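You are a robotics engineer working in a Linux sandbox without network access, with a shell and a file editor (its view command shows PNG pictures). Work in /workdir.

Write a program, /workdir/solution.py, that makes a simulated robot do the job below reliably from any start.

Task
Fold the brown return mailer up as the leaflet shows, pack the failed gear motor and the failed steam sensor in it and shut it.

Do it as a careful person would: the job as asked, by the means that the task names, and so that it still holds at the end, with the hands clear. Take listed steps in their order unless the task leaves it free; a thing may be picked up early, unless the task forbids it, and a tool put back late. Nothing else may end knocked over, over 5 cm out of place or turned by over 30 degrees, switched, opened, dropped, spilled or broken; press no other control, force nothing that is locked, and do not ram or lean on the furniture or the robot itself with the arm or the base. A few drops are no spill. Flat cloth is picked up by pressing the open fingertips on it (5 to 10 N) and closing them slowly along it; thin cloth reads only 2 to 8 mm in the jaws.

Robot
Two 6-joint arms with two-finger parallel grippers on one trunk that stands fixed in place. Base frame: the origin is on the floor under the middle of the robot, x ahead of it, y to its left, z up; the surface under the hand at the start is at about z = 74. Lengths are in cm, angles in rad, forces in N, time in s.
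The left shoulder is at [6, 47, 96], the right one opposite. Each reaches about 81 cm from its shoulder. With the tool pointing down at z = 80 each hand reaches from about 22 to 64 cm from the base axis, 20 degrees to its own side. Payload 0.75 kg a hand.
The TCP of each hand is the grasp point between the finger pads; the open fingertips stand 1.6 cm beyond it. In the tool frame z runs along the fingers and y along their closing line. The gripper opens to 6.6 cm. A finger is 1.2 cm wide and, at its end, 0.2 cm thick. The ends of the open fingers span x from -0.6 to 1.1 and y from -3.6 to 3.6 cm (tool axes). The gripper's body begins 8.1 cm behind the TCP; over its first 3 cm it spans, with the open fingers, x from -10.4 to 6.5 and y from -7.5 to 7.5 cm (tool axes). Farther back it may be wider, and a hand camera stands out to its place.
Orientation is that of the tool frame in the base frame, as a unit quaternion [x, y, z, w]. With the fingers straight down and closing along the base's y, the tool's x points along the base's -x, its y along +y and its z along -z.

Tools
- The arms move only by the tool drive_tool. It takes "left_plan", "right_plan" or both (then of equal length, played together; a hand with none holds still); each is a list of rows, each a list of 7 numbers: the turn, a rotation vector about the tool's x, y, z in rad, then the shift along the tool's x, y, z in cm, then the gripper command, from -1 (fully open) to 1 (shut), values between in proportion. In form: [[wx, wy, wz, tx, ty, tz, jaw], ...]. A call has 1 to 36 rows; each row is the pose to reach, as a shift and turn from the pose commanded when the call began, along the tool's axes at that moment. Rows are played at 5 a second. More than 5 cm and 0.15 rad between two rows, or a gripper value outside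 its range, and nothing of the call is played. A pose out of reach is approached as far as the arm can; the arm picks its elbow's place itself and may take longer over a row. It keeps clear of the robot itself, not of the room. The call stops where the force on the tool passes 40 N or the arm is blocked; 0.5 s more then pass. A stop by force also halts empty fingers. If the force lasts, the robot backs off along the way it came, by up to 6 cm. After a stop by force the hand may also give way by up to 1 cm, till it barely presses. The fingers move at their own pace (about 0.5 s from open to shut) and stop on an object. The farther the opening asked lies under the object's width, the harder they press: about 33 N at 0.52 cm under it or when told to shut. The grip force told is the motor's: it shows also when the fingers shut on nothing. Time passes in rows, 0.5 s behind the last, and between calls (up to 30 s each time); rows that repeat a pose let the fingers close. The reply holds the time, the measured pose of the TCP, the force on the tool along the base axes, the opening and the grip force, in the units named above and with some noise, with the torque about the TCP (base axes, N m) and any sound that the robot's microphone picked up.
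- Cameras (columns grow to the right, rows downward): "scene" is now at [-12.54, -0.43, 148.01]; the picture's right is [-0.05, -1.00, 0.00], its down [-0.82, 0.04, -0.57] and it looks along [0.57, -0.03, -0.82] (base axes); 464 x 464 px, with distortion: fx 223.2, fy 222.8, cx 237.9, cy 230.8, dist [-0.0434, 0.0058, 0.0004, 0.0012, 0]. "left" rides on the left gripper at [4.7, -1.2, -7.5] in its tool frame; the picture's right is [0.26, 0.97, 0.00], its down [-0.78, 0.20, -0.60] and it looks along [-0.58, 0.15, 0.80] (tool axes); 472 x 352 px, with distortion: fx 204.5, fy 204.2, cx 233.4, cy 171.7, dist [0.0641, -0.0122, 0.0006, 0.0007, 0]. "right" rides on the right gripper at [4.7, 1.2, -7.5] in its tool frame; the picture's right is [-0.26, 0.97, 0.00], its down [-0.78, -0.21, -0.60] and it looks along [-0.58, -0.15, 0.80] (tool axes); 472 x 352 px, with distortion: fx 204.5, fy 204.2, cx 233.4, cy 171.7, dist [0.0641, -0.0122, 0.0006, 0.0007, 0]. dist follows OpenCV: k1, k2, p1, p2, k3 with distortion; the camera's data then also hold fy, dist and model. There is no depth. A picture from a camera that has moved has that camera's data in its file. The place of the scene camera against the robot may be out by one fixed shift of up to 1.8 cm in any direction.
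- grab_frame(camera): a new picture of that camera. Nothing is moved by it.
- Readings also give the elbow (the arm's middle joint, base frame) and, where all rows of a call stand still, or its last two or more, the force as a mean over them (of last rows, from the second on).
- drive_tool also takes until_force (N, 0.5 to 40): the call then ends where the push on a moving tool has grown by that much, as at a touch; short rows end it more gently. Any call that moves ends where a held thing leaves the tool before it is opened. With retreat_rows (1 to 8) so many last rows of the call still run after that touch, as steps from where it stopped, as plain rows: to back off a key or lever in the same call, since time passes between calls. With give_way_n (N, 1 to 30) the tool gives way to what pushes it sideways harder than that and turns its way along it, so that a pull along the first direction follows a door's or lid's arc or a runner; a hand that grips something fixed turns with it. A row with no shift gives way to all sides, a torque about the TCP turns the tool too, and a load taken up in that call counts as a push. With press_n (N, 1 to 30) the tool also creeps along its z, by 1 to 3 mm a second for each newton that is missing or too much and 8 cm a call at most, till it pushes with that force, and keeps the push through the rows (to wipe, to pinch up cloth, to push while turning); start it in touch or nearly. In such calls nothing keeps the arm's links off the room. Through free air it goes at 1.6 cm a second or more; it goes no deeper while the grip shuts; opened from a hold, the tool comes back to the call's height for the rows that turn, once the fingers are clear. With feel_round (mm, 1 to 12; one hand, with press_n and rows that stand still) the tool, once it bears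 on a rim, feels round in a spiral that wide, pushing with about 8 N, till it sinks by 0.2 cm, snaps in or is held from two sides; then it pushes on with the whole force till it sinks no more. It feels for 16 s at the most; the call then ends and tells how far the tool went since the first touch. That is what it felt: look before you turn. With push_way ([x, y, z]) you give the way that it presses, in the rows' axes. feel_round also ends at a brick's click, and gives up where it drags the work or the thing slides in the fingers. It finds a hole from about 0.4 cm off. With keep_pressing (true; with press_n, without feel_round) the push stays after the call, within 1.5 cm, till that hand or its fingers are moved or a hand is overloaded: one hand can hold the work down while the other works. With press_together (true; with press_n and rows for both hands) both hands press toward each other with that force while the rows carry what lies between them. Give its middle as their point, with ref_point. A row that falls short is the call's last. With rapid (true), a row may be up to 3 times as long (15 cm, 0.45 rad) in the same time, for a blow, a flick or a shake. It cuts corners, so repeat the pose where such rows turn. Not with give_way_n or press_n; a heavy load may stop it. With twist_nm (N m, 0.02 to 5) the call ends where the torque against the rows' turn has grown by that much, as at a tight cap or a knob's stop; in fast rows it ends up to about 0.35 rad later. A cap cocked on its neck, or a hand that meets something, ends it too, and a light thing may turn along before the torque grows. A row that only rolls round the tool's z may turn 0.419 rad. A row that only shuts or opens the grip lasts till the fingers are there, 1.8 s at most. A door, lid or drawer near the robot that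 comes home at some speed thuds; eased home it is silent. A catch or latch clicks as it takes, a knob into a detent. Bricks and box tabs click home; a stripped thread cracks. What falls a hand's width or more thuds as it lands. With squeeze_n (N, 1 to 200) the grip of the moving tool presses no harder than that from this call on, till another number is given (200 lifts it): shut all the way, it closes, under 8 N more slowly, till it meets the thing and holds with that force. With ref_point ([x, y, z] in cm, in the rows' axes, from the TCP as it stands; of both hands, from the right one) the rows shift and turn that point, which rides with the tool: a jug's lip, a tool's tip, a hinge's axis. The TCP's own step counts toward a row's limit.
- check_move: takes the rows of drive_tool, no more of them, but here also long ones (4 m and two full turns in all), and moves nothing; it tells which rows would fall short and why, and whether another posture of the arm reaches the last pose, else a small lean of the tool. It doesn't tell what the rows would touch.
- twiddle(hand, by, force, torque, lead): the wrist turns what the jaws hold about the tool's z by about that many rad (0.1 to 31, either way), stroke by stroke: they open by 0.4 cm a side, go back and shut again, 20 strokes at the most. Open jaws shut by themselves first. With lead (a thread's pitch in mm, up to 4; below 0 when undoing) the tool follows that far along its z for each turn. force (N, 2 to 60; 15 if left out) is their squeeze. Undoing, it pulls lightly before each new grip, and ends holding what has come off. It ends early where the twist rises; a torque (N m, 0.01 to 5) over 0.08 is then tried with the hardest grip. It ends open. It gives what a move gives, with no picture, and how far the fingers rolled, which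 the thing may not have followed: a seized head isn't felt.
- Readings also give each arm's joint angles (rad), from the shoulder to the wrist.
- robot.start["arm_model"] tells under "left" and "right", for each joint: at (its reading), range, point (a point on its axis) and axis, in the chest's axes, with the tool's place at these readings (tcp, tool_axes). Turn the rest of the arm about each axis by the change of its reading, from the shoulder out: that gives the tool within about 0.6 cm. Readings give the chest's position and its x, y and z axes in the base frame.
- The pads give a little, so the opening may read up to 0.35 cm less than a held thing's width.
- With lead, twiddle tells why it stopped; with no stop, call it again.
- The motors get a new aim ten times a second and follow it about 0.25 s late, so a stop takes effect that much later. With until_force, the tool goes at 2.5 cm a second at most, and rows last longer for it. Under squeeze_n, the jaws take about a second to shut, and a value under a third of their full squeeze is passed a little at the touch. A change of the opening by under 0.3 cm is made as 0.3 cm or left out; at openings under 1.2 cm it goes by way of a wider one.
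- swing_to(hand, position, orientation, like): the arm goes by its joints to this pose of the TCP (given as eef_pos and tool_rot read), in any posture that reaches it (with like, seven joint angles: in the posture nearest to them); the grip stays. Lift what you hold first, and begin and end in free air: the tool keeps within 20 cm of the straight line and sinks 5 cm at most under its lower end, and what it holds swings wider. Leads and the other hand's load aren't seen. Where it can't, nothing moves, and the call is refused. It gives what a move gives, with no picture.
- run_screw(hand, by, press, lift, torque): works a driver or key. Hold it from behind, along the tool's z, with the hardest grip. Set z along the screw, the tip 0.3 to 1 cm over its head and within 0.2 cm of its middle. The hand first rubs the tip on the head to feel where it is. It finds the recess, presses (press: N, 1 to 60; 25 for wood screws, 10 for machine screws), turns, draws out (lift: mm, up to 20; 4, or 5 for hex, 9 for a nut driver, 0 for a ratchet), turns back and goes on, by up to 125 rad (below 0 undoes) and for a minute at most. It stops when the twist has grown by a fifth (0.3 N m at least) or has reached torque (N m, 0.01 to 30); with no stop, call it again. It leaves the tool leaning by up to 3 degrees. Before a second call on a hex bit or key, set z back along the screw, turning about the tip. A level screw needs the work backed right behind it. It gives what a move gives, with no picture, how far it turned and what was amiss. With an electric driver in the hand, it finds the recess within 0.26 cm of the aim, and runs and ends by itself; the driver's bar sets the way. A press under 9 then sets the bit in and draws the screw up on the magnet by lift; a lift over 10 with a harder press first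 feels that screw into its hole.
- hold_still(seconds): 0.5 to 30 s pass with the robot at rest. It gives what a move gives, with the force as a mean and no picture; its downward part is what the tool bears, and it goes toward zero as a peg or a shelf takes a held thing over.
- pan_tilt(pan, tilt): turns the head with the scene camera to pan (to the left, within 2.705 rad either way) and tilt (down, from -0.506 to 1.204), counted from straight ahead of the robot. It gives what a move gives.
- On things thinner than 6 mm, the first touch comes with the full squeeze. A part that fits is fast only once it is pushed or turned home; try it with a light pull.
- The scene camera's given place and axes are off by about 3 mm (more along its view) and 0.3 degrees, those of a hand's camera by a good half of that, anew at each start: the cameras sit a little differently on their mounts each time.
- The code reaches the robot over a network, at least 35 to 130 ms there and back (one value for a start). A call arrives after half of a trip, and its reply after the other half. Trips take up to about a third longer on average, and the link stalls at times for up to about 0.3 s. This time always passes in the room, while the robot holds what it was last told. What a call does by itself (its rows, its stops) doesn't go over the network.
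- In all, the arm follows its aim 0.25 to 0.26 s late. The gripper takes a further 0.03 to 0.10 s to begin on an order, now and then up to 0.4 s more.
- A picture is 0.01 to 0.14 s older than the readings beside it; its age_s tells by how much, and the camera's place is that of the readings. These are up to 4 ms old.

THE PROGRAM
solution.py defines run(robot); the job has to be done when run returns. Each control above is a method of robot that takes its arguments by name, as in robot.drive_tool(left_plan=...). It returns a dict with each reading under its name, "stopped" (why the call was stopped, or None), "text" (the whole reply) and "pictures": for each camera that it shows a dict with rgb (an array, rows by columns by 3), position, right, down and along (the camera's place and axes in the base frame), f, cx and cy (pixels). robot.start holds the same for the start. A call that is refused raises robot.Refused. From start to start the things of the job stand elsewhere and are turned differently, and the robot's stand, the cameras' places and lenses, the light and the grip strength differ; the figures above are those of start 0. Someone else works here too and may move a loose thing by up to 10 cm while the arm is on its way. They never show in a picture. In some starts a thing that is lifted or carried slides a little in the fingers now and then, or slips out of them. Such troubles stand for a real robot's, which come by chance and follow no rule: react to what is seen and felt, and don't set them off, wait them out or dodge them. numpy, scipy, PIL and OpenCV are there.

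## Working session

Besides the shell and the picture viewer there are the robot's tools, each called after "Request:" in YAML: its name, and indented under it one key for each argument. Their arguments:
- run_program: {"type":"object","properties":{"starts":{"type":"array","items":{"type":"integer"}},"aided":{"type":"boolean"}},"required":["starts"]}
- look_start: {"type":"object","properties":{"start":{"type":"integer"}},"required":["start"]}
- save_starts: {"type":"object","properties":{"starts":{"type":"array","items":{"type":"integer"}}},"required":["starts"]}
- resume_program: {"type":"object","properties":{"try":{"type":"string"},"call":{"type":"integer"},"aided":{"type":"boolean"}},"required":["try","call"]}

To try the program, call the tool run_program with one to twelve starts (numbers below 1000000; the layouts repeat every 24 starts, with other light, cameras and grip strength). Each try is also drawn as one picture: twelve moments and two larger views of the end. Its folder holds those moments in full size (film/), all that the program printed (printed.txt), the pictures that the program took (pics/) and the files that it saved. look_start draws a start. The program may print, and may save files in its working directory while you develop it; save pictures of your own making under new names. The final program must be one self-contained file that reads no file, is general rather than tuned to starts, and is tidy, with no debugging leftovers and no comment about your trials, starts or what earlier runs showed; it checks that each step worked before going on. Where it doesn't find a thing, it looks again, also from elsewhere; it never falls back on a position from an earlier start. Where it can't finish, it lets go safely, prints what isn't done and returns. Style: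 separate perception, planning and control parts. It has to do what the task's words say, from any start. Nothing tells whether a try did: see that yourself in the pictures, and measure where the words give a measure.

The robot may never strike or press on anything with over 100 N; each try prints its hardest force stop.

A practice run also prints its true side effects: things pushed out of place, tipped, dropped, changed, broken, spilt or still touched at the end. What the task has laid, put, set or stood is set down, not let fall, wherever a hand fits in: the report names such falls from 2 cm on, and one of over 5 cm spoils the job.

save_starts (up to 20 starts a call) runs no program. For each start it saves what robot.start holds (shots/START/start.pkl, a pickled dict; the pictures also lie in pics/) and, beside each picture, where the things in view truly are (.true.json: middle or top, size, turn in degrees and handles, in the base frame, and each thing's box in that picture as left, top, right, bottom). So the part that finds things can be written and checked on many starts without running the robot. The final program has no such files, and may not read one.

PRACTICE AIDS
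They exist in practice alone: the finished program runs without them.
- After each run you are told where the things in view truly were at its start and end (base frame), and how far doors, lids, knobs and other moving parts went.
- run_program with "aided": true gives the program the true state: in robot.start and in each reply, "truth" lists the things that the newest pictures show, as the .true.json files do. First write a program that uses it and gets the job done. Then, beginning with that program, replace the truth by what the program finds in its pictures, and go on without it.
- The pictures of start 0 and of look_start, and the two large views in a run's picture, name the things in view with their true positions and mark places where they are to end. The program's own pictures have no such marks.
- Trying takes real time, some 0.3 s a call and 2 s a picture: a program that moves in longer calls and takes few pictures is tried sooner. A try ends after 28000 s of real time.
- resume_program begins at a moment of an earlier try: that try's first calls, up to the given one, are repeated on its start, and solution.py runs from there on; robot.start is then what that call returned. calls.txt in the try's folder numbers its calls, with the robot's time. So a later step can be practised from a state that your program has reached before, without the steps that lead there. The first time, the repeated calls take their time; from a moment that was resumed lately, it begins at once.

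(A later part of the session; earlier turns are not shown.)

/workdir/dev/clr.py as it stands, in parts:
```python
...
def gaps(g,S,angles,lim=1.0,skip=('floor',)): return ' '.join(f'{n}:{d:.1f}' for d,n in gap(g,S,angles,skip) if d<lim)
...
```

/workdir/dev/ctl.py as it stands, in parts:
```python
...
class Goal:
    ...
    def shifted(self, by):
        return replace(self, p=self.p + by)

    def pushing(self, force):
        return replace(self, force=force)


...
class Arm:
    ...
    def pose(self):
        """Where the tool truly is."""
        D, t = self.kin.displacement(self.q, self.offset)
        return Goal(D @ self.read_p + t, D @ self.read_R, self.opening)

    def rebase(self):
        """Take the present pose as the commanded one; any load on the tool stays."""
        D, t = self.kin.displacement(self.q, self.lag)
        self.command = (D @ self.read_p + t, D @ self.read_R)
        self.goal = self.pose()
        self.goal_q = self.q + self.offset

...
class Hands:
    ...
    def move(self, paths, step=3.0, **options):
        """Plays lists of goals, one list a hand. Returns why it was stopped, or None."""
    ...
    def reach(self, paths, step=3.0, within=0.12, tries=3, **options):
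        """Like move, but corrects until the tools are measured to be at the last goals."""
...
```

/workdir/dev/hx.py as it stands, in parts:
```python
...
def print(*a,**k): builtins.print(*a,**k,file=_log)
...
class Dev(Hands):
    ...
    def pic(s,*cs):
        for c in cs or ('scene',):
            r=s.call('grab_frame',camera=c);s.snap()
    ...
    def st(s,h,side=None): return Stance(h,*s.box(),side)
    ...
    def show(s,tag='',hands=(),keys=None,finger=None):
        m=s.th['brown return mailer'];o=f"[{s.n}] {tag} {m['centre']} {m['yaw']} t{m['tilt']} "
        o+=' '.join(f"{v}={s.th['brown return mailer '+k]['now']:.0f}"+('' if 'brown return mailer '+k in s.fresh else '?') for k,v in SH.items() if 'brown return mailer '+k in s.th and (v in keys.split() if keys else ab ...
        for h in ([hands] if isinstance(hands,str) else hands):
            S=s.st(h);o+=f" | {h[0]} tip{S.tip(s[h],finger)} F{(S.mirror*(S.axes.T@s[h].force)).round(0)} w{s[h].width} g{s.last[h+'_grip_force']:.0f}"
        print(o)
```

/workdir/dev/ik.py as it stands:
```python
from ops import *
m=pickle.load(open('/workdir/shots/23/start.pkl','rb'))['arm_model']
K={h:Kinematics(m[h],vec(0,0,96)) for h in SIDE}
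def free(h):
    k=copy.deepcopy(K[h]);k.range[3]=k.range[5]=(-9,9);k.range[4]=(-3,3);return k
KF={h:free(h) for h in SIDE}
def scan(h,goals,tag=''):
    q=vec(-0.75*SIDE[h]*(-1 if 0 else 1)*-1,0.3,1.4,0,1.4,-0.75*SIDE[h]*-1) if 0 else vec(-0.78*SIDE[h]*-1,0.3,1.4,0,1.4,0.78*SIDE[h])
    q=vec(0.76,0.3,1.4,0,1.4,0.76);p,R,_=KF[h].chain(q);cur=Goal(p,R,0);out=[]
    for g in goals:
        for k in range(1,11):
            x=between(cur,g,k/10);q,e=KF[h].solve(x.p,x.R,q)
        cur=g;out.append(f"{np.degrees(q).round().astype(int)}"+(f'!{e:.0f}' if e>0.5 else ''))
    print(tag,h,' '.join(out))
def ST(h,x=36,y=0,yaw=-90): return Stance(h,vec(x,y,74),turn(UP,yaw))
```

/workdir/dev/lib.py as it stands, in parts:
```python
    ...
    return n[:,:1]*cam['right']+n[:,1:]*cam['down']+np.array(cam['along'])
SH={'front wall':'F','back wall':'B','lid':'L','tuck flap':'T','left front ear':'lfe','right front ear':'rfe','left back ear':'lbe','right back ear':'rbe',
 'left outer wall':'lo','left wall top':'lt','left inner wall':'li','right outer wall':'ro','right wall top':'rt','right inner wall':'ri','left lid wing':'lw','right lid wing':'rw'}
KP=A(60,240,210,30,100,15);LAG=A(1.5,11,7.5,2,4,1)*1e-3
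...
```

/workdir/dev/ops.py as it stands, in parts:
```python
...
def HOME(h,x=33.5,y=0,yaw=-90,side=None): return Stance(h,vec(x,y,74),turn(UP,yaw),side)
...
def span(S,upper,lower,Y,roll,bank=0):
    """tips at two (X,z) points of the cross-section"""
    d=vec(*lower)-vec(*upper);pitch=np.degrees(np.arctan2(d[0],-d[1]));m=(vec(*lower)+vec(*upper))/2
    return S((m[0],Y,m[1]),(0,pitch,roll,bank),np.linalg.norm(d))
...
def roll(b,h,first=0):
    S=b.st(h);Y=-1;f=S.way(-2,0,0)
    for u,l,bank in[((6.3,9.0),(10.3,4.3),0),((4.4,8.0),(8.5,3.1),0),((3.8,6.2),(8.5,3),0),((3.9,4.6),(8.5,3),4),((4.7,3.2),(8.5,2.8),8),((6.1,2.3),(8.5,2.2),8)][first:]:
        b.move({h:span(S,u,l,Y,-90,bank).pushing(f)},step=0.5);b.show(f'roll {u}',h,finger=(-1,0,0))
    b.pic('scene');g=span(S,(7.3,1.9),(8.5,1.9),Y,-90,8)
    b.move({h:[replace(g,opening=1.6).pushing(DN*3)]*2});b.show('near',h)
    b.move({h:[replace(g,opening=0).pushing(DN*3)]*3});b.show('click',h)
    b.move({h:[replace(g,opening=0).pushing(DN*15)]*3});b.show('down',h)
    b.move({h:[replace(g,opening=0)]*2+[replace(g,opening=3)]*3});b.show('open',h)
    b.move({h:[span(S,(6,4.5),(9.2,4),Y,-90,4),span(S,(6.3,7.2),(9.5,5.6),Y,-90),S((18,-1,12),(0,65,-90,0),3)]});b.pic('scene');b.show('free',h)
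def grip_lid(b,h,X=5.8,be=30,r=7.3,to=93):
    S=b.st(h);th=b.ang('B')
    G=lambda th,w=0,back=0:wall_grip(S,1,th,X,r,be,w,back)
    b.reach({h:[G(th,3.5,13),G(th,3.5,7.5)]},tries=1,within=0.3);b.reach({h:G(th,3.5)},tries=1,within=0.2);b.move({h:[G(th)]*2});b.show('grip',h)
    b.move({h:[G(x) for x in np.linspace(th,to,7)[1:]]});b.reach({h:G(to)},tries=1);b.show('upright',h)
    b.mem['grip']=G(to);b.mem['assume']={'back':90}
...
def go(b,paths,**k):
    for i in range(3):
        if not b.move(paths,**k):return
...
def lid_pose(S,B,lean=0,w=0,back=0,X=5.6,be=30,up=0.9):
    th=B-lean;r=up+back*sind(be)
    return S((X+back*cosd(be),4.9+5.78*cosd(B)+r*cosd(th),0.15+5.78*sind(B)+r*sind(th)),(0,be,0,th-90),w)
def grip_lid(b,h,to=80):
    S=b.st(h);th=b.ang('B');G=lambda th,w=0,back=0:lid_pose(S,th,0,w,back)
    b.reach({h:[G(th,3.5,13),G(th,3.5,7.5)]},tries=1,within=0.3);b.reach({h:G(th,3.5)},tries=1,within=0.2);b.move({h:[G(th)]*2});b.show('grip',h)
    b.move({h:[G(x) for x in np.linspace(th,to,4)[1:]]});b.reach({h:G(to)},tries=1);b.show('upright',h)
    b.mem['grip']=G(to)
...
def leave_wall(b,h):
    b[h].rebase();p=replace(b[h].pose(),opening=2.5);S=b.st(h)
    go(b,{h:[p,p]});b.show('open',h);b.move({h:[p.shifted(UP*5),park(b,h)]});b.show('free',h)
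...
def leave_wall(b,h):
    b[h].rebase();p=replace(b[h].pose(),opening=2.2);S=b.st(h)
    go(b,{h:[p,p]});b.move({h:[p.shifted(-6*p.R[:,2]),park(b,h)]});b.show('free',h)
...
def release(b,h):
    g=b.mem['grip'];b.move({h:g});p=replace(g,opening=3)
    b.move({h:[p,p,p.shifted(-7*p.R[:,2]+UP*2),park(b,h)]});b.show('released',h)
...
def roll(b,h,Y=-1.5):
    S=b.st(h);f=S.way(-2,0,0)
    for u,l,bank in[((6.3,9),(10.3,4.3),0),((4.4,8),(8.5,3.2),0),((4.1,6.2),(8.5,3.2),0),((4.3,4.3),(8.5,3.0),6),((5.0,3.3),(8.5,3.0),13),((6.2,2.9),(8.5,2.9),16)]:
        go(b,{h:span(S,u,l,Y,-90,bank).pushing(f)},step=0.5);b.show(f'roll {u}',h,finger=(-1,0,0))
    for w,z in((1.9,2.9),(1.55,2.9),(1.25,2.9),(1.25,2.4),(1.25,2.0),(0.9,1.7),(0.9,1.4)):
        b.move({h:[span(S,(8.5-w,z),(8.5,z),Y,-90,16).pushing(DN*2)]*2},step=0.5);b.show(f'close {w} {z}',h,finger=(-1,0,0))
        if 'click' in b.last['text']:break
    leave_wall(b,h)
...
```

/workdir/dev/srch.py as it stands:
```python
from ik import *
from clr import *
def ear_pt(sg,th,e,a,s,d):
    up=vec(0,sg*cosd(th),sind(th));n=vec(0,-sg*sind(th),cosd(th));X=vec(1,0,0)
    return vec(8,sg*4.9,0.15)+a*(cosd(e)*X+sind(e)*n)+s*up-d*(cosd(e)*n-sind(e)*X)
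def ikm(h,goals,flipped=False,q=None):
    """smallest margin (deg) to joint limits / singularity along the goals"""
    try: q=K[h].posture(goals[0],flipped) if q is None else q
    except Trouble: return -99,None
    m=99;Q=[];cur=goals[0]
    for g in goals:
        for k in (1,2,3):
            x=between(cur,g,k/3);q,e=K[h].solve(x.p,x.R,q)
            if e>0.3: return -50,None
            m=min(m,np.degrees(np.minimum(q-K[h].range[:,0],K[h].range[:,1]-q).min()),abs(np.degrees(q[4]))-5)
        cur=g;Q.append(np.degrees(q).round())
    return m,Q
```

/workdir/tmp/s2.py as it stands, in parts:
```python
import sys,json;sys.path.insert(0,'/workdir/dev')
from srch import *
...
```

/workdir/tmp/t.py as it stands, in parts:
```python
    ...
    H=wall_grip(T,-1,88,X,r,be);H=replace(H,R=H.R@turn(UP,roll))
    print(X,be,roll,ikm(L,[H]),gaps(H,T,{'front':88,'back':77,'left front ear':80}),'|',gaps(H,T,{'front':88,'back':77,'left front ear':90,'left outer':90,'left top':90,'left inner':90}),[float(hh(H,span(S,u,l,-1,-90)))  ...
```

```bash
cd /workdir; cat > tmp/s1.py <<'EOF'
import sys;sys.path.insert(0,'/workdir/dev')
from srch import *
from ops import *
def path(S,roll,Y,banks,aim=0):
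    G=lambda x,z,p=40:S((x,Y,z),(0,p,roll,0))
    P=[G(8.5,9.2)]
    for (u,l),bank in zip([((6.3,9),(10.3,4.3)),((4.4,8),(8.5,3.2)),((4.1,6.2),(8.5,3.2)),((4.3,4.3),(8.5,3.0)),((5.0,3.3),(8.5,3.0)),((6.2,2.9),(8.5,2.9)),((7.3,2.6),(8.5,2.6)),((7.6,1.5),(8.5,1.5))],banks):P.append(span(S,u,l,Y,roll,bank))
    return P
S=HOME(R_,36)
for lid,Y,banks in((0,-1.5,(0,0,0,6,13,16,16,16)),(-6,-1.5,(0,0,4,8,13,16,16,16)),(0,-1.2,(0,0,8,16,20,20,20,20))):
  A={'front':86,'back':87,'lid':lid,'right front ear':90,'right back ear':90,'left front ear':90,'left back ear':90};print(lid,Y,banks)
  for g,(o,t,i) in zip(path(S,-90,Y,banks),[(76,16,6),(90,27,12),(90,55,11),(90,70,21),(90,75,46),(90,80,70),(90,85,85),(90,88,90),(90,88,90)]):
    print('  ',gaps(g,S,{**A,'right outer':o,'right top':t,'right inner':i},1.5,skip=('floor','right outer','right inner','right top','right front ear','right back ear')))
EOF
cd tmp; time python s1.py; sed -n 1,40p ../runs/061_start23/log.txt | cut -c1-260; tail -12 ../runs/060_start23/log.txt | cut -c1-260
```

```text
0 -1.5 (0, 0, 0, 6, 13, 16, 16, 16)
   
   
   
   right wing/B:1.2
   lid/B:0.6 flap/B:0.9 right wing/B:1.2 front/f:1.4
   flap/B:-0.7 front/f:0.7 lid/B:0.9
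   flap/B:-0.1 front/f:0.3 lid/B:1.2
   flap/B:-0.1 front/f:0.1 lid/B:0.9
   front/f:-0.5 flap/B:-0.1 lid/B:-0.1 right wing/B:0.5
-6 -1.5 (0, 0, 4, 8, 13, 16, 16, 16)
   
   
   
   
   flap/B:0.9 lid/B:1.1 front/f:1.3
   flap/B:0.3 front/f:0.7 lid/B:1.2
   front/f:0.3 flap/B:1.0
   front/f:0.1 flap/B:1.0 lid/B:1.4
   front/f:-0.5 flap/B:0.8 lid/B:0.8 right wing/B:1.0
0 -1.2 (0, 0, 8, 16, 20, 20, 20, 20)
   
   
   
   
   flap/B:0.9 front/f:1.0
   front/f:0.4 flap/B:0.6
   front/f:0.2 flap/B:0.6
   front/f:-0.0 flap/B:0.6
   front/f:-0.7 flap/B:0.5 lid/B:0.7 right wing/B:1.2
snap (348.6, (39.63, 6.04, 81.03), (32.11, -8.98, 78.37)) (348.6, (39.65, 6.05, 81.01), (32.11, -8.99, 78.37)) 229
[227] begin [34.3, -1.0, 74.3] -91.0 t2 F=90 B=86 L=-5 lfe=89? rfe=81? lbe=89 rbe=90 lo=90 lt=81 li=99 ro=90 rt=98 ri=62 | r tip[ 6.11 -1.81  2.96] F[ 5. -1.  0.] w2.26 g4
[228] w 1.9 [34.4, -0.9, 74.3] -91.0 t2 F=90 B=86 L=-5 lfe=89? rfe=81? lbe=89 rbe=89 lo=90 lt=81 li=99 ro=89 rt=94 ri=68 | r tip[ 6.42 -1.79  2.93] F[-2.  1. -0.] w2.04 g13
[229] w 1.55 [34.4, -0.9, 74.2] -91.0 t1 F=90 B=85 L=-6 lfe=89? rfe=81? lbe=89 rbe=89 lo=90 lt=81 li=99 ro=89 rt=81 ri=87 | r tip[ 6.86 -1.78  2.85] F[-9.  4.  0.] w1.66 g10
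[230] w 1.25 [34.5, -0.9, 74.2] -91.0 t0 F=90 B=85 L=-6 lfe=89? rfe=81? lbe=89 rbe=89 lo=90 lt=81 li=99 ro=89 rt=72 ri=101 | r tip[ 7.2  -1.91  2.8 ] F[-8.  3. -1.] w1.29 g6
[231] w 1.25 [34.5, -1.0, 74.1] -91.0 t0 F=90 B=85 L=-6 lfe=89? rfe=81? lbe=89 rbe=90 lo=90 lt=81 li=99 ro=90 rt=72 ri=102 | r tip[ 7.05 -1.86  2.59] F[ 0. -1. 12.] w1.33 g7
[232] w 1.25 [34.5, -1.0, 74.1] -91.0 t0 F=90 B=85 L=-6 lfe=89? rfe=81? lbe=89 rbe=89 lo=90 lt=81 li=99 ro=89 rt=72 ri=102 | r tip[ 7.09 -1.79  2.25] F[ 3. -2. 12.] w1.33 g7
  !! 233 ['heard: click', 'stopped in row 3 (right hand): the held thing left the tool; the commanded pose is now the measured one']
[234] w 0.9 [34.5, -0.9, 74.1] -91.0 t0 F=90 B=86 L=-7 lfe=89? rfe=81? lbe=89 rbe=90 lo=90 lt=81 li=99 ro=90 rt=80 ri=100 | r tip[ 7.56 -1.68  2.07] F[ 7. -3. 12.] w0.89 g10
[235] w 0.9 [34.6, -0.9, 74.1] -91.0 t0 F=90 B=86 L=-7 lfe=89? rfe=81? lbe=89 rbe=90 lo=90 lt=81 li=99 ro=90 rt=80 ri=100 | r tip[ 7.53 -1.75  1.97] F[ 7. -4. 16.] w0.89 g11
[238] open [34.5, -0.9, 74.2] -92.0 t1 F=89 B=88 L=-7 lfe=89 rfe=89 lbe=89? rbe=90? lo=90 lt=81 li=99 ro=90 rt=80 ri=99 | r tip[ 8.04 -1.41  1.65] F[ 6. -1.  1.] w2.48 g0
[224] corner (4.6, -3.2, 5.0) (9.3, -5.8, 2.3) lower [ 9.4  -5.53  2.27] [34.2, -1.1, 74.2] -91.0 t1 F=91 B=85 L=-6 lfe=89? rfe=81? lbe=89 rbe=90 lo=90 lt=81 li=99 ro=90 rt=96 ri=17 | r tip[ 4.7  -2.82  5.01] F[-1.  1. -1.] w6.03
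[225] corner (4.5, -2.6, 4.8) (9.2, -3.5, 2.5) lower [ 9.33 -3.82  2.31] [34.2, -1.1, 74.2] -91.0 t1 F=91 B=85 L=-6 lfe=89? rfe=81? lbe=89 rbe=90 lo=90 lt=81 li=99 ro=90 rt=97 ri=21 | r tip[ 4.54 -2.88  4.61] F[ 5. -4.  4.] w5.37
[226] roll (4.3, 4.3) [34.2, -1.1, 74.3] -91.0 t1 F=91 B=85 L=-6 lfe=89? rfe=81? lbe=89 rbe=90 lo=90 lt=81 li=99 ro=90 rt=98 ri=26 | r tip[ 4.22 -2.23  4.12] F[ 7. -7.  4.] w4.4
[227] roll (5.0, 3.3) [34.3, -1.1, 74.3] -91.0 t2 F=91 B=86 L=-6 lfe=89? rfe=81? lbe=89 rbe=90 lo=90 lt=81 li=99 ro=90 rt=98 ri=45 | r tip[ 5.01 -1.95  3.16] F[ 8. -6.  3.] w3.4
  !! 228 ['stopped in row 2 (right hand): the held thing left the tool; the commanded pose is now the measured one']
[229] roll (6.2, 2.9) [34.3, -1.0, 74.3] -91.0 t2 F=90 B=86 L=-5 lfe=89? rfe=81? lbe=89 rbe=90 lo=90 lt=81 li=99 ro=90 rt=98 ri=62 | r tip[ 6.12 -1.81  2.96] F[ 5. -3.  0.] w2.26
[230] bear [34.5, -0.8, 74.1] -92.0 t0 F=90 B=86 L=-7 lfe=89? rfe=81? lbe=89 rbe=90 lo=90 lt=81 li=99 ro=90 rt=91 ri=70 | r tip[ 7.34 -1.79  2.54] F[12. -6. 14.] w2.11
[231] click [34.5, -0.8, 74.1] -92.0 t0 F=90 B=86 L=-7 lfe=89? rfe=81? lbe=89 rbe=90 lo=90 lt=81 li=99 ro=90 rt=87 ri=76 | r tip[ 7.36 -1.76  2.54] F[14. -7. 12.] w2.0
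[232] open [34.5, -0.8, 74.1] -92.0 t0 F=90 B=86 L=-7 lfe=89? rfe=81? lbe=89 rbe=90 lo=90 lt=81 li=99 ro=90 rt=92 ri=69 | r tip[ 7.24 -1.75  2.29] F[ 7. -3.  2.] w2.37
[233] free [33.8, -1.1, 75.0] -91.0 t9 F=89 B=89 L=-2 lfe=89 rfe=81? lbe=89 rbe=90? lo=90 lt=81 li=99 ro=90? rt=57 ri=69? | r tip[19.45  0.19 15.56] F[-4.  5. -2.] w6.59
[234] released [33.9, -0.7, 74.1] -93.0 t0 F=89? B=89? L=-2? lfe=89 rfe=81? lbe=89 rbe=85 lo=90 lt=81 li=99 ro=51 rt=57 ri=39 lw=-2 | l tip[19.81 -0.79 15.8 ] F[-1.  2. -4.] w6.55
[235] two sides [33.9, -0.7, 74.1] -93.0 t0 F=89? B=89? L=-1 lfe=89 rfe=81? lbe=89 rbe=85 lo=90 lt=81 li=99 ro=51 rt=57? ri=39 lw=-2
real	0m0.401s
user	0m0.544s
sys	0m0.048s
```

```bash
cd /workdir; cat >> dev/ops.py <<'EOF'
def raise_side(b,h,Y=-1,lift=3.5):
    o=OTHER[h];S=b.st(h);G=lambda x,z,p=40:S((x,Y,z),(0,p,-90,0));g=b.mem['grip']
    b.move({h:G(23,6,46),o:g.shifted(UP*lift)});b.reach({o:g.shifted(UP*lift)},tries=1);b.show('lifted',o)
    b.reach({h:G(22,1.4,46)},tries=1);b.move({h:G(19.0,1.3,46)},step=0.5);b.show('under',h)
    b.move({h:G(18.3,2.6,42),o:g},step=0.5);b.move({o:g.pushing(DN*10)});b.show('down',o)
    b.move({h:[G(x,z) for x,z in((17.2,4.5),(14.8,7.2),(11.8,8.8),(8.5,9.2))]},step=1);b.show(f'up',h)
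    So=b.st(o);b.move({o:[lid_pose(So,B,l).pushing(DN*12+So.way(0,-k,0)) for B,l,k in((87,3,1),(90,8,2))]},step=0.5);b.show('squared',o)
def roll(b,h,Y=-1.3):
    S=b.st(h);f=S.way(-2,0,0)
    for u,l,bank in[((6.3,9),(10.3,4.3),0),((4.4,8),(8.5,3.2),0),((4.1,6.2),(8.5,3.2),4),((4.3,4.3),(8.5,3.0),9),((5.0,3.3),(8.5,3.0),14),((6.2,2.9),(8.5,2.9),17)]:
        go(b,{h:span(S,u,l,Y,-90,bank).pushing(f)},step=0.5);b.show(f'roll {u}',h,finger=(-1,0,0))
    for w,z in((1.9,2.9),(1.55,2.9),(1.25,2.9),(1.25,2.4),(1.25,2.0),(0.9,1.7),(0.9,1.4)):
        b.move({h:[span(S,(8.5-w,z),(8.5,z),Y,-90,17).pushing(DN*2)]*2},step=0.5);b.show(f'close {w} {z}',h,finger=(-1,0,0))
        if 'click' in b.last['text']:break
    leave_wall(b,h)
def side_wall(b,h):
    o=OTHER[h];raise_side(b,h);roll(b,h);b.mem['grip']=lid_pose(b.st(o),88,0)
EOF
cat > solution.py <<'EOF'
import sys; sys.path.insert(0,'/workdir/dev')
from ops import *
def run(robot):
    b=Dev(robot,23);b.mem['assume']={}
    side_wall(b,R_);release(b,L);grip_lid(b,R_,85,HOME(R_,39,0,-102));side_wall(b,L);release(b,R_);b.pic('scene',L,R_)
EOF
sed -n 124,130p runs/069_start23/calls.txt; W= dev/pre 069 126
```

```text
124 227.6 s drive_tool
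125 229.6 s drive_tool
126 231.8 s drive_tool
127 231.9 s grab_frame
128 232.0 s grab_frame
129 232.8 s drive_tool
130 233.8 s drive_tool
time 310.09999999999974
```

Request:
resume_program:
  try: "069_start23"
  call: 126
  aided: true

```text
start 23: the program ran to its end; ended at 325 s after 67 calls; force stops 0; side effects: none; picture: runs/070_start23/film.png
truly, at the start (base frame, cm): brown return mailer middle [35.1, -1.9, 74.1], turned -82.0 degrees; failed gear motor middle [39.5, 29.3, 74.9], turned -104.0 degrees; brown return mailer inside top [35.5, -1.9, 74.3], turned -82.0 degrees; failed steam sensor middle [30.6, -28.9, 74.9], turned -89.0 degrees; brown return mailer right inner wall middle [37.6, -19.4, 74.1], turned to -0.0 degrees (shut 90.0, open 0.0); brown return mailer right wall top middle [37.2, -16.2, 74.1], turned to -0.0 degrees (shut 90.0, open 0.0); brown return mailer right outer wall middle [36.7, -13.0, 74.1], turned to -0.0 degrees (shut 90.0, open 0.0); brown return mailer right front ear middle [29.0, -13.0, 74.1], turned to -0.0 degrees (shut 90.0, open 0.0); brown return mailer right back ear middle [44.1, -10.8, 74.1], turned to 0.0 degrees (shut 90.0, open 0.0); brown return mailer left inner wall middle [32.6, 15.5, 74.1], turned to -0.0 degrees (shut 90.0, open 0.0); brown return mailer left wall top middle [33.0, 12.4, 74.1], turned to -0.0 degrees (shut 90.0, open 0.0); brown return mailer left outer wall middle [33.5, 9.2, 74.1], turned to -0.0 degrees (shut 90.0, open 0.0); brown return mailer left front ear middle [26.1, 7.0, 74.1], turned to -0.0 degrees (shut 90.0, open 0.0); brown return mailer left back ear middle [41.2, 9.2, 74.1], turned to 0.0 degrees (shut 90.0, open 0.0); brown return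 mailer right lid wing middle [51.7, -8.9, 74.1], turned to 0.0 degrees (shut 90.0, open 0.0); brown return mailer front wall middle [27.4, -3.0, 74.1], turned to 0.0 degrees (shut 90.0, open 0.0)
truly, at the end (base frame, cm): brown return mailer middle [38.0, 0.6, 74.1], turned -110.0 degrees; failed gear motor middle [41.3, 23.9, 74.9], turned -109.0 degrees; brown return mailer inside top [38.4, 0.4, 74.3], turned -110.0 degrees; failed steam sensor middle [30.1, -29.6, 74.9], turned -84.0 degrees; brown return mailer right lid wing middle [40.8, -10.4, 84.6], turned to -1.4 degrees (shut 90.0, open 0.0); brown return mailer left wall top middle [42.2, 11.8, 79.0], turned to 44.5 degrees (shut 90.0, open 0.0); brown return mailer left lid wing middle [47.3, 7.0, 84.6], turned to 0.3 degrees (shut 90.0, open 0.0); brown return mailer right wall top middle [33.8, -10.8, 78.9], turned to 38.1 degrees (shut 90.0, open 0.0); brown return mailer left inner wall middle [41.3, 9.3, 80.4], turned to 63.2 degrees (shut 90.0, open 0.0); brown return mailer right inner wall middle [34.7, -8.4, 80.5], turned to 66.4 degrees (shut 90.0, open 0.0); brown return mailer left outer wall middle [41.6, 10.1, 76.4], turned to 50.7 degrees (shut 90.0, open 0.0); brown return mailer left front ear middle [37.8, 9.4, 77.2], turned to 85.5 degrees (shut 90.0, open 0.0); brown return mailer right outer wall middle [34.5, -9.0, 76.4], turned to 49.6 degrees (shut 90.0, open 0.0); brown return mailer left back ear middle [43.8, 7.0, 77.2], turned to 88.7 degrees (shut 90.0, open 0.0); brown return mailer right back ear middle [38.2, -8.1, 77.2], turned to 89.4 degrees (shut 90.0, open 0.0); brown return mailer right front ear middle [32.1, -5.8, 77.2], turned to 89.4 degrees (shut 90.0, open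 0.0)
truly, parts that move: brown return mailer right inner wall turns from 90 (shut) to 0 (open) degrees: -0 at the start, -0 to 113 on the way, 66.4 at the end; brown return mailer right wall top turns from 90 (shut) to 0 (open) degrees: -0 at the start, -0.1 to 68.8 on the way, 38.1 at the end; brown return mailer right outer wall turns from 90 (shut) to 0 (open) degrees: -0 at the start, -0 to 90.5 on the way, 49.6 at the end; brown return mailer right front ear turns from 90 (shut) to 0 (open) degrees: -0 at the start, -11.8 to 165.2 on the way, 89.4 at the end; brown return mailer right back ear turns from 90 (shut) to 0 (open) degrees: 0 at the start, -8 to 168 on the way, 89.4 at the end; brown return mailer left inner wall turns from 90 (shut) to 0 (open) degrees: -0 at the start, -0 to 110.1 on the way, 63.2 at the end; brown return mailer left wall top turns from 90 (shut) to 0 (open) degrees: -0 at the start, -0 to 82.9 on the way, 44.5 at the end; brown return mailer left outer wall turns from 90 (shut) to 0 (open) degrees: -0 at the start, -0 to 91.6 on the way, 50.7 at the end
```

```bash
cd /workdir; dev/lg | sed 's/ l[fb]e=[0-9]*?*//g; s/ r[fb]e=[0-9]*?*//g'
```

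```text
/workdir/runs/070_start23
snap (231.8, (42.18, 7.99, 81.15), (42.04, -19.98, 91.57)) (231.8, (42.19, 7.99, 81.16), (42.02, -19.96, 91.57)) 126
[129] lifted [39.3, 0.1, 77.1] -80.0 t10 F=84 B=76 L=-2 | l tip[ 5.7   5.24 10.45] F[-4.  4. -4.] w0.18 g33
[132] under [39.6, 0.5, 76.9] -80.0 t11 F=84? B=75 L=-2 | r tip[19.73 -1.51  1.12] F[ 5. -7.  3.] w0.0 g26
[134] down [39.5, 0.6, 74.3] -80.0 t1 F=84? B=86 L=-2 lo=2 ro=11 rt=8 ri=8 | l tip[5.57 5.36 6.88] F[ 4. -3. 14.] w0.18 g33
[135] up [39.4, 0.6, 74.3] -80.0 t1 F=84? B=86 L=-2 lo=2 ro=84 rt=6 ri=5 | r tip[ 8.78 -1.6   8.97] F[ 5. -5.  3.] w0.0 g26
[136] squared [39.2, 0.7, 74.2] -82.0 t1 F=84? B=93 L=-9 lo=1 ro=84 rt=5 ri=4 rw=-2 | l tip[5.54 4.74 6.85] F[ 1. -1. 15.] w0.18 g33
[137] roll (6.3, 9) [39.1, 0.7, 74.2] -82.0 t0 F=84? B=92 L=-9 ro=90 rt=19 ri=17 rw=-3 | r tip[ 6.21 -0.93  9.23] F[1. 1. 6.] w6.22 g1
[138] roll (4.4, 8) [39.1, 0.7, 74.2] -82.0 t0 F=84 B=92 L=-8 ro=90 rt=45 ri=22 rw=-2 | r tip[ 4.43 -0.96  7.97] F[ 4. -5.  4.] w6.18 g0
[139] roll (4.1, 6.2) [39.1, 0.8, 74.1] -82.0 t0 F=84 B=92 L=-8 ro=90 rt=66 ri=29 rw=-2 | r tip[ 4.03 -1.13  6.16] F[ 2.  2. -2.] w5.37 g1
[140] roll (4.3, 4.3) [39.0, 0.8, 74.1] -83.0 t0 F=84 B=92 L=-8 ro=90 rt=66 ri=57 rw=-2 | r tip[ 4.24 -1.01  4.42] F[ 6. -5.  5.] w4.37 g1
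[141] roll (5.0, 3.3) [39.1, 0.8, 74.2] -82.0 t0 F=84 B=92 L=-7 ro=87 rt=69 ri=79 rw=-2 | r tip[ 5.56 -0.42  3.34] F[ 9. -6.  5.] w3.4 g1
[142] roll (6.2, 2.9) [39.1, 0.8, 74.2] -82.0 t0 F=84 B=92 L=-6 ro=89 rt=67 ri=104 rw=-2 | r tip[ 7.02 -0.26  2.95] F[ 9. -4.  2.] w2.37 g2
[143] close 1.9 2.9 [39.1, 0.8, 74.2] -82.0 t0 F=84 B=92 L=-6 ro=90 rt=68 ri=112 rw=-2 | r tip[ 7.44 -0.34  2.82] F[-1.  4.  4.] w1.89 g1
[144] close 1.55 2.9 [39.1, 0.8, 74.2] -82.0 t0 F=84 B=92 L=-6 ro=90 rt=68 ri=112 rw=-2 | r tip[ 7.49 -0.34  2.79] F[-5.  7.  1.] w1.66 g3
[145] close 1.25 2.9 [39.1, 0.8, 74.2] -82.0 t0 F=84 B=92 L=-6 ro=90 rt=68 ri=112 rw=-2 | r tip[ 7.48 -0.41  2.84] F[-8. 10. -1.] w1.44 g4
[146] close 1.25 2.4 [39.1, 0.8, 74.2] -82.0 t0 F=84 B=92 L=-6 ro=90 rt=68 ri=112 rw=-2 | r tip[ 7.48 -0.38  2.64] F[-1.  2.  8.] w1.37 g2
[147] close 1.25 2.0 [39.1, 0.8, 74.2] -82.0 t0 F=84 B=92 L=-7 ro=90 rt=68 ri=112 rw=-2 | r tip[ 7.48 -0.36  2.29] F[-1.  2.  8.] w1.37 g2
[148] close 0.9 1.7 [39.1, 0.8, 74.1] -82.0 t0 F=84 B=92 L=-7 ro=90 rt=68 ri=112 rw=-2 | r tip[ 7.47 -0.39  2.14] F[-4.  4.  8.] w1.04 g4
[149] close 0.9 1.4 [39.1, 0.8, 74.1] -82.0 t0 F=84 B=92 L=-8 ro=90 rt=67 ri=113 rw=-2 | r tip[ 7.49 -1.    1.32] F[-3.  1.  3.] w0.96 g1
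[151] free [38.9, 0.7, 74.2] -82.0 t0 F=79 B=90 L=-7 ro=90? rt=38 ri=66 rw=-2 | r tip[20.28  0.2  15.57] F[ 0. -0. -5.] w6.59 g0
[153] released [38.7, 0.8, 74.1] -83.0 t0 F=79? B=90? L=-1? ro=51 rt=38 ri=66 rw=-1 | l tip[20.08 -0.05 16.09] F[-0.  0. -4.] w6.59 g0
[157] grip [38.7, 0.8, 74.2] -83.0 t0 F=80 B=88 L=2 ro=60 rt=40 ri=72 rw=-1 | r tip[5.57 5.08 6.96] F[ 2. -2.  7.] w0.18 g33
[163] upright [39.0, 0.2, 74.2] -103.0 t0 F=80 B=83 L=3 ro=51 rt=38 ri=67 rw=-1 | r tip[5.64 5.77 6.87] F[ 1. -3. 19.] w0.18 g33
[166] lifted [39.4, 0.4, 77.0] -103.0 t11 F=80 B=75 ro=51 rt=38 ri=66 rw=-1 | r tip[ 5.92  5.21 10.49] F[-3.  3. -2.] w0.18 g33
[169] under [39.4, 0.0, 76.8] -103.0 t11 F=80? B=75 ro=51 rt=38 ri=66 rw=-1 | l tip[19.82 -1.19  1.05] F[ 4. -4.  3.] w0.0 g23
[171] down [39.2, 0.0, 74.3] -103.0 t1 F=80? B=83 L=3 lo=10 lt=7 li=6 ro=51 rt=38 ri=67 rw=-1 | r tip[5.75 5.79 6.91] F[ 5. -1. 15.] w0.18 g33
[172] up [39.2, 0.0, 74.2] -103.0 t1 F=80? B=82 L=3 lo=82 lt=5 li=4 ro=51 rt=38 ri=66 rw=-1 | l tip[ 9.1  -1.33  8.58] F[ 3. -6.  2.] w0.0 g23
[173] squared [39.2, 0.0, 74.2] -103.0 t1 F=80? B=83 lo=82 lt=5 li=4 ro=51 rt=38 ri=66 rw=-1 | r tip[5.76 5.7  6.88] F[-3.  6. 12.] w0.18 g33
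[174] roll (6.3, 9) [39.2, 0.0, 74.2] -103.0 t0 F=80? B=83 lo=91 lt=25 li=12 ro=51 rt=38 ri=66 rw=-1 | l tip[ 6.13 -1.21  8.94] F[ 3. -4.  6.] w6.22 g1
[175] roll (4.4, 8) [39.2, 0.0, 74.2] -103.0 t0 F=80? B=83 lo=92 lt=60 li=10 ro=51 rt=38 ri=67 rw=-1 | l tip[ 4.31 -1.32  7.58] F[ 4. -4.  4.] w6.22 g0
[176] roll (4.1, 6.2) [39.2, -0.1, 74.1] -103.0 t0 F=80 B=83 lo=91 lt=78 li=20 ro=51 rt=38 ri=67 rw=-1 | l tip[ 4.02 -1.54  5.86] F[ 1.  2. -1.] w5.29 g1
[177] roll (4.3, 4.3) [39.2, -0.1, 74.1] -103.0 t0 F=81 B=83 lo=90 lt=81 li=44 ro=51 rt=38 ri=67 rw=-1 | l tip[ 4.22 -1.53  4.17] F[ 6. -7.  6.] w4.37 g2
[178] roll (5.0, 3.3) [39.1, -0.1, 74.1] -103.0 t0 F=81 B=83 lo=90 lt=82 li=63 ro=51 rt=38 ri=67 rw=-1 | l tip[ 5.04 -1.31  3.01] F[ 6. -5.  5.] w3.37 g2
[179] roll (6.2, 2.9) [39.1, -0.1, 74.1] -103.0 t0 F=81 B=83 lo=90 lt=83 li=79 ro=51 rt=38 ri=67 rw=-1 | l tip[ 6.21 -1.18  2.69] F[2. 1. 4.] w2.18 g2
[180] close 1.9 2.9 [39.1, -0.1, 74.1] -103.0 t0 F=81 B=83 lo=89 lt=71 li=100 ro=51 rt=38 ri=67 rw=-1 | l tip[ 6.83 -1.27  2.53] F[-3.  2.  3.] w1.92 g0
[181] close 1.55 2.9 [39.1, -0.1, 74.1] -103.0 t0 F=81 B=83 lo=89 lt=73 li=101 ro=51 rt=38 ri=67 rw=-1 | l tip[ 7.02 -1.41  2.4 ] F[-5.  4. -1.] w1.55 g0
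[182] close 1.25 2.9 [39.1, -0.1, 74.1] -103.0 t0 F=81 B=83 lo=90 lt=71 li=106 ro=51 rt=38 ri=67 rw=-1 | l tip[ 7.32 -1.46  2.31] F[-8.  7.  0.] w1.15 g2
[183] close 1.25 2.4 [39.1, -0.1, 74.1] -103.0 t0 F=81 B=83 lo=90 lt=70 li=107 ro=51 rt=38 ri=67 rw=-1 | l tip[ 7.32 -1.56  1.78] F[-1. -1.  4.] w1.15 g2
[184] close 1.25 2.0 [39.1, -0.1, 74.1] -103.0 t0 F=81 B=83 lo=90 lt=70 li=107 ro=51 rt=38 ri=67 rw=-1 | l tip[ 7.32 -1.64  1.4 ] F[-2. -1.  4.] w1.15 g2
[185] close 0.9 1.7 [39.1, -0.1, 74.1] -103.0 t0 F=80 B=83 lo=90 lt=70 li=110 ro=51 rt=38 ri=67 rw=-1 | l tip[ 7.52 -1.57  1.16] F[-2.  0.  8.] w0.93 g3
[186] close 0.9 1.4 [39.1, -0.1, 74.1] -104.0 t0 F=80 B=83 lo=90 lt=70 li=110 ro=51 rt=38 ri=67 rw=-1 | l tip[ 7.48 -1.69  1.15] F[ 0. -3. 11.] w0.93 g3
[188] free [39.1, 0.0, 74.2] -104.0 t0 F=79 B=84 lo=90? lt=45 li=63 ro=51 rt=38 ri=67 rw=-1 | l tip[20.45  0.01 15.17] F[ 1. -4. -2.] w6.59 g0
[190] released [38.0, 0.6, 74.1] -110.0 t0 F=79? B=83? L=5? lo=51 lt=44 li=63 ro=50 rt=38 ri=66 rw=-1 | r tip[19.85  2.59 16.15] F[ 4. -3. -1.] w6.59 g0
```

```bash
cd /workdir; for r in 055 056 057 058 059; do echo == $r; grep -B3 -A2 -i "click" runs/${r}_start23/log.txt | sed 's/ l[fb]e=[0-9]*?*//g; s/ r[fb]e=[0-9]*?*//g' | cut -c1-200; done; cat runs/059_start23/solution.py
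```

```text
== 055
[181] roll (4.8, 3.7) [34.0, 0.1, 74.2] -88.0 t0 F=78 B=84 L=9 lo=5 lt=25 li=5? lw=-1 | l tip[ 4.59 -1.29  3.66] F[ 6. -2.  2.] w3.74
[182] roll (6.1, 3.3) [34.0, 0.1, 74.2] -88.0 t0 F=77 B=84 L=9 lo=5 lt=25 li=5 lw=-1 | l tip[ 5.87 -1.05  3.33] F[ 6. -3.  2.] w2.44
[183] roll (7.1, 3.3) [34.0, 0.1, 74.2] -88.0 t0 F=77 B=84 L=9 lo=5 lt=25 li=5 lw=-1 | l tip[ 6.98 -1.2   2.93] F[-8.  3. -4.] w1.37
[184] click [34.1, 0.2, 74.2] -89.0 t0 F=78 B=84 L=9 lo=5 lt=25 li=5 lw=-1 | l tip[ 7.9  -1.24  2.93] F[-8.  3.  1.] w0.18
[186] open [34.1, 0.2, 74.2] -89.0 t0 F=78 B=84 L=9 lo=5 lt=25 li=5 lw=-1 | l tip[ 8.14 -1.06  2.89] F[-7.  3. -3.] w3.0
== 056
[176] roll (4.8, 3.7) [34.7, -0.6, 74.2] -89.0 t0 F=78 B=92 L=5 lo=90 lt=62 li=82 lw=-1 | l tip[5.35 0.12 3.75] F[10. -3.  6.] w3.74
[177] roll (6.1, 3.3) [34.8, -0.6, 74.2] -89.0 t0 F=78 B=92 L=5 lo=89 lt=62 li=107 lw=-1 | l tip[6.96 0.66 3.55] F[13. -3.  7.] w2.41
[178] roll (7.1, 3.3) [34.7, -0.6, 74.2] -88.0 t1 F=79 B=92 L=5 lo=90 lt=63 li=117 lw=-1 | l tip[7.43 0.65 3.51] F[-7.  5. -3.] w1.52
[179] click [34.5, -0.5, 74.3] -88.0 t1 F=79 B=92 L=6 lo=90 lt=63 li=117 ro=2 lw=-1 | l tip[7.86 0.53 3.64] F[-10.   6.   0.] w0.89
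[181] open [34.5, -0.5, 74.3] -88.0 t1 F=79? B=92 L=5 lo=90 lt=59 li=113 ro=2 lw=-1 | l tip[8.47 0.51 3.39] F[-0.  1.  0.] w3.0
== 057
== 058
[176] roll (5.0, 3.3) [35.0, -1.1, 74.2] -91.0 t0 F=82 B=83 L=-4 lo=90 lt=87 li=54 | l tip[ 4.97 -2.14  3.16] F[ 9. -6.  2.] w3.4
[177] roll (6.1, 2.9) [35.0, -1.2, 74.1] -91.0 t0 F=82 B=83 L=-4 lo=90 lt=88 li=72 | l tip[ 6.15 -1.92  2.85] F[ 8. -5.  4.] w2.26
[178] roll (7.1, 2.8) [35.0, -1.2, 74.1] -91.0 t0 F=82 B=83 L=-4 lo=90 lt=76 li=94 | l tip[ 6.84 -1.93  2.86] F[-5.  1. -1.] w1.52
[179] click [35.0, -1.2, 74.1] -91.0 t0 F=82 B=83 L=-4 lo=90 lt=69 li=111 | l tip[ 7.96 -1.9   2.89] F[-7.  2.  0.] w0.81
[181] open [35.0, -1.2, 74.2] -91.0 t0 F=81 B=83 L=-4 lo=89 lt=68 li=94 | l tip[ 7.94 -1.9   2.9 ] F[ 2. -0.  1.] w3.03
== 059
[179] w 1.55 [35.0, -1.2, 74.1] -91.0 t0 F=82 B=83 L=-4 lo=90 lt=80 li=87 | l tip[ 6.64 -1.9   2.73] F[ 0. -4. 17.] w1.74
[180] w 1.22 [35.0, -1.2, 74.1] -91.0 t0 F=82 B=83 L=-4 lo=90 lt=74 li=96 | l tip[ 6.87 -1.84  2.71] F[ 1. -4. 22.] w1.48
[181] w 1.22 [35.0, -1.2, 74.1] -91.0 t0 F=82 B=83 L=-4 lo=90 lt=74 li=96 | l tip[ 6.87 -1.82  2.67] F[ 4. -7. 28.] w1.48
  !! 182 ['heard: click', 'stopped in row 3 (left hand): the held thing left the tool; the commanded pose is now the measured one']
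[183] w 0.9 [35.0, -1.2, 74.1] -91.0 t0 F=87 B=84 L=-5 lo=90 lt=81 li=99 | l tip[ 7.48 -1.74  2.34] F[ 14. -11.  25.] w0.81
[184] w 0.9 [35.1, -1.2, 74.1] -91.0 t0 F=87 B=84 L=-5 lo=90 lt=81 li=99 | l tip[ 7.45 -1.81  2.33] F[ 15. -11.  28.] w0.81
import sys; sys.path.insert(0,'/workdir/dev')
from ops import *
def run(robot):
    b=Dev(robot,23);h=L;S=b.st(h);Y=-1.5
    for w,z in((1.9,2.7),(1.55,2.4),(1.22,2.1),(1.22,1.8),(0.9,1.5),(0.9,1.2)):
        go(b,{h:[span(S,(8.5-w,z),(8.5,z),Y,-90,16).pushing(DN*4)]*2},step=0.2);b.show(f'w {w}',h,finger=(-1,0,0))
    b.pic('scene',h)
    g=span(S,(6,1.5),(9,1.5),Y,-90,16)
    go(b,{h:[g]*3});b.show('open',h)
    b.pic('scene',h)
```

```bash
cd /workdir; cat >> dev/ops.py <<'EOF'
def click(b,h,Y=-1.3):
    for sq in(10,18):
        b[h].rebase();p=b[h].pose();S=b.st(h)
        g=replace(span(S,(7.55,2.9),(8.45,2.9),Y,-90,17),opening=0)
        go(b,{h:[replace(g,opening=1.6)]*2+[g]*3},squeeze_n=sq);b.show(f'squeezed {sq}',h)
        for dz in(0.5,1.0,1.5):
            b.move({h:g.shifted(DN*dz).pushing(DN*sq)},step=0.15);b.show(f'down {dz}',h)
            if 'click' in b.last['text']:return
EOF
cat > solution.py <<'EOF'
import sys; sys.path.insert(0,'/workdir/dev')
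from ops import *
def run(robot):
    b=Dev(robot,23);b.mem['assume']={}
    h=R_ if b.n<160 else L
    click(b,h);leave_wall(b,h)
EOF
W= dev/pre 070 144
```

```text
time 273.40000000000003
```

Request:
resume_program:
  try: "070_start23"
  call: 144
  aided: true

```text
start 23: the program ran to its end; ended at 280 s after 11 calls; force stops 1, the hardest at 46 N; side effects: wr box back is still touched; wr box lid is still touched; picture: runs/071_start23/film.png
truly, at the start (base frame, cm): brown return mailer middle [35.1, -1.9, 74.1], turned -82.0 degrees; failed gear motor middle [39.5, 29.3, 74.9], turned -104.0 degrees; brown return mailer inside top [35.5, -1.9, 74.3], turned -82.0 degrees; failed steam sensor middle [30.6, -28.9, 74.9], turned -89.0 degrees; brown return mailer right inner wall middle [37.6, -19.4, 74.1], turned to -0.0 degrees (shut 90.0, open 0.0); brown return mailer right wall top middle [37.2, -16.2, 74.1], turned to -0.0 degrees (shut 90.0, open 0.0); brown return mailer right outer wall middle [36.7, -13.0, 74.1], turned to -0.0 degrees (shut 90.0, open 0.0); brown return mailer right front ear middle [29.0, -13.0, 74.1], turned to -0.0 degrees (shut 90.0, open 0.0); brown return mailer right back ear middle [44.1, -10.8, 74.1], turned to 0.0 degrees (shut 90.0, open 0.0); brown return mailer left inner wall middle [32.6, 15.5, 74.1], turned to -0.0 degrees (shut 90.0, open 0.0); brown return mailer left wall top middle [33.0, 12.4, 74.1], turned to -0.0 degrees (shut 90.0, open 0.0); brown return mailer left outer wall middle [33.5, 9.2, 74.1], turned to -0.0 degrees (shut 90.0, open 0.0); brown return mailer left front ear middle [26.1, 7.0, 74.1], turned to -0.0 degrees (shut 90.0, open 0.0); brown return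 mailer left back ear middle [41.2, 9.2, 74.1], turned to 0.0 degrees (shut 90.0, open 0.0); brown return mailer right lid wing middle [51.7, -8.9, 74.1], turned to 0.0 degrees (shut 90.0, open 0.0); brown return mailer front wall middle [27.4, -3.0, 74.1], turned to 0.0 degrees (shut 90.0, open 0.0)
truly, at the end (base frame, cm): brown return mailer middle [37.0, -0.1, 74.2], turned -84.0 degrees; failed gear motor middle [41.3, 24.0, 74.9], turned -107.0 degrees; brown return mailer inside top [37.4, 0.0, 74.4], turned -84.0 degrees; failed steam sensor middle [30.1, -29.6, 74.9], turned -84.0 degrees; brown return mailer left lid wing middle [42.3, 9.9, 84.7], turned to 0.3 degrees (shut 90.0, open 0.0); brown return mailer left back ear middle [39.3, 8.3, 77.3], turned to 88.5 degrees (shut 90.0, open 0.0); brown return mailer lid middle [43.4, 0.7, 84.7], turned to 0.3 degrees (shut 90.0, open 0.0); brown return mailer back wall middle [42.3, 0.5, 77.2], turned to 81.3 degrees (shut 90.0, open 0.0); brown return mailer left front ear middle [32.8, 7.6, 77.3], turned to 86.6 degrees (shut 90.0, open 0.0); brown return mailer left outer wall middle [35.8, 11.1, 74.2], turned to 0.4 degrees (shut 90.0, open 0.0); brown return mailer left wall top middle [35.4, 14.3, 74.2], turned to 0.1 degrees (shut 90.0, open 0.0); brown return mailer tuck flap middle [44.4, 0.8, 91.9], turned to -0.5 degrees (shut 90.0, open 0.0); brown return mailer front wall middle [31.6, -0.7, 77.0], turned to 79.2 degrees (shut 90.0, open 0.0); brown return mailer left inner wall middle [35.1, 17.5, 74.2], turned to 0.0 degrees (shut 90.0, open 0.0); brown return mailer right lid wing middle [44.4, -8.6, 84.7], turned to -1.5 degrees (shut 90.0, open 0.0); brown return mailer right wall top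 middle [38.3, -11.9, 79.2], turned to 42.7 degrees (shut 90.0, open 0.0)
truly, parts that move: brown return mailer right inner wall turns from 90 (shut) to 0 (open) degrees: -0 at the start, -0 to 112.1 on the way, 106.4 at the end; brown return mailer right wall top turns from 90 (shut) to 0 (open) degrees: -0 at the start, -0.1 to 76.8 on the way, 42.7 at the end; brown return mailer right outer wall turns from 90 (shut) to 0 (open) degrees: -0 at the start, -0 to 90.5 on the way, 89.5 at the end; brown return mailer right front ear turns from 90 (shut) to 0 (open) degrees: -0 at the start, -0 to 90.4 on the way, 89.4 at the end; brown return mailer right back ear turns from 90 (shut) to 0 (open) degrees: 0 at the start, 0 to 90.3 on the way, 89.4 at the end; brown return mailer left inner wall turns from 90 (shut) to 0 (open) degrees: -0 at the start, -0 to -0 on the way, 0 at the end; brown return mailer left wall top turns from 90 (shut) to 0 (open) degrees: -0 at the start, -0 to 0.1 on the way, 0.1 at the end; brown return mailer left outer wall turns from 90 (shut) to 0 (open) degrees: -0 at the start, -0 to 3.3 on the way, 0.4 at the end
```

```bash
cd /workdir; dev/lg | sed 's/ l[fb]e=[0-9]*?*//g; s/ r[fb]e=[0-9]*?*//g'
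```

```text
/workdir/runs/071_start23
snap (258.4, (42.33, 8.13, 81.13), (39.58, -8.35, 78.17)) (258.4, (42.35, 8.14, 81.13), (39.57, -8.36, 78.16)) 144
[145] squeezed 10 [38.7, 0.8, 74.4] -84.0 t2 F=84 B=91 L=-6 ro=90 rt=68 ri=112 rw=-2 | r tip[ 7.88 -0.4   3.16] F[-9. 10.  0.] w0.93 g10
[146] down 0.5 [38.7, 0.8, 74.2] -84.0 t1 F=84 B=92 L=-6 ro=90 rt=68 ri=112 rw=-2 | r tip[ 7.99 -0.35  2.85] F[ 0.  2. 17.] w0.96 g11
[147] down 1.0 [38.7, 0.8, 74.1] -84.0 t0 F=84 B=92 L=-7 ro=90 rt=69 ri=111 rw=-2 | r tip[ 8.01 -0.3   2.71] F[ 1.  1. 21.] w0.93 g11
[148] down 1.5 [38.7, 0.8, 74.1] -84.0 t0 F=84 B=92 L=-8 ro=90 rt=69 ri=111 rw=-2 | r tip[ 7.98 -0.3   2.3 ] F[-1.  2. 23.] w0.96 g11
[149] squeezed 18 [38.3, 0.4, 74.5] -85.0 t2 F=84 B=91 L=-8 lo=3 ro=90 rt=68 ri=112 rw=-2? | r tip[ 7.92 -0.57  2.33] F[-5.  8.  6.] w0.85 g20
[150] down 0.5 [37.9, 0.2, 74.1] -84.0 t0 F=84 B=90 L=-8 ro=90 rt=70 ri=110 rw=-2? | r tip[ 7.9  -0.74  1.39] F[-7.  8. 30.] w0.93 g21
[151] down 1.0 [37.9, 0.2, 74.1] -84.0 t0 F=81 B=90 L=-8 ro=90 rt=75 ri=105 rw=-2? | r tip[ 7.9  -0.94  0.77] F[-9. 10. 27.] w0.96 g17
[152] down 1.5 [37.9, 0.2, 74.1] -84.0 t0 F=80 B=90 L=-8 ro=90 rt=77 ri=104 rw=-2? | r tip[ 7.89 -0.97  0.65] F[-6.  7. 34.] w0.96 g16
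  !! 153 ['stopped in row 2 (right hand): the force on the tool passed its limit at 46 N (the readings are from after the stop); the commanded pose is now the measured one']
[155] free [37.0, -0.1, 74.2] -84.0 t1 F=79 B=81 ro=90? rt=43 ri=106? rw=-2 | r tip[19.97  0.52 15.62] F[-0.  1. -4.] w6.59 g0
```

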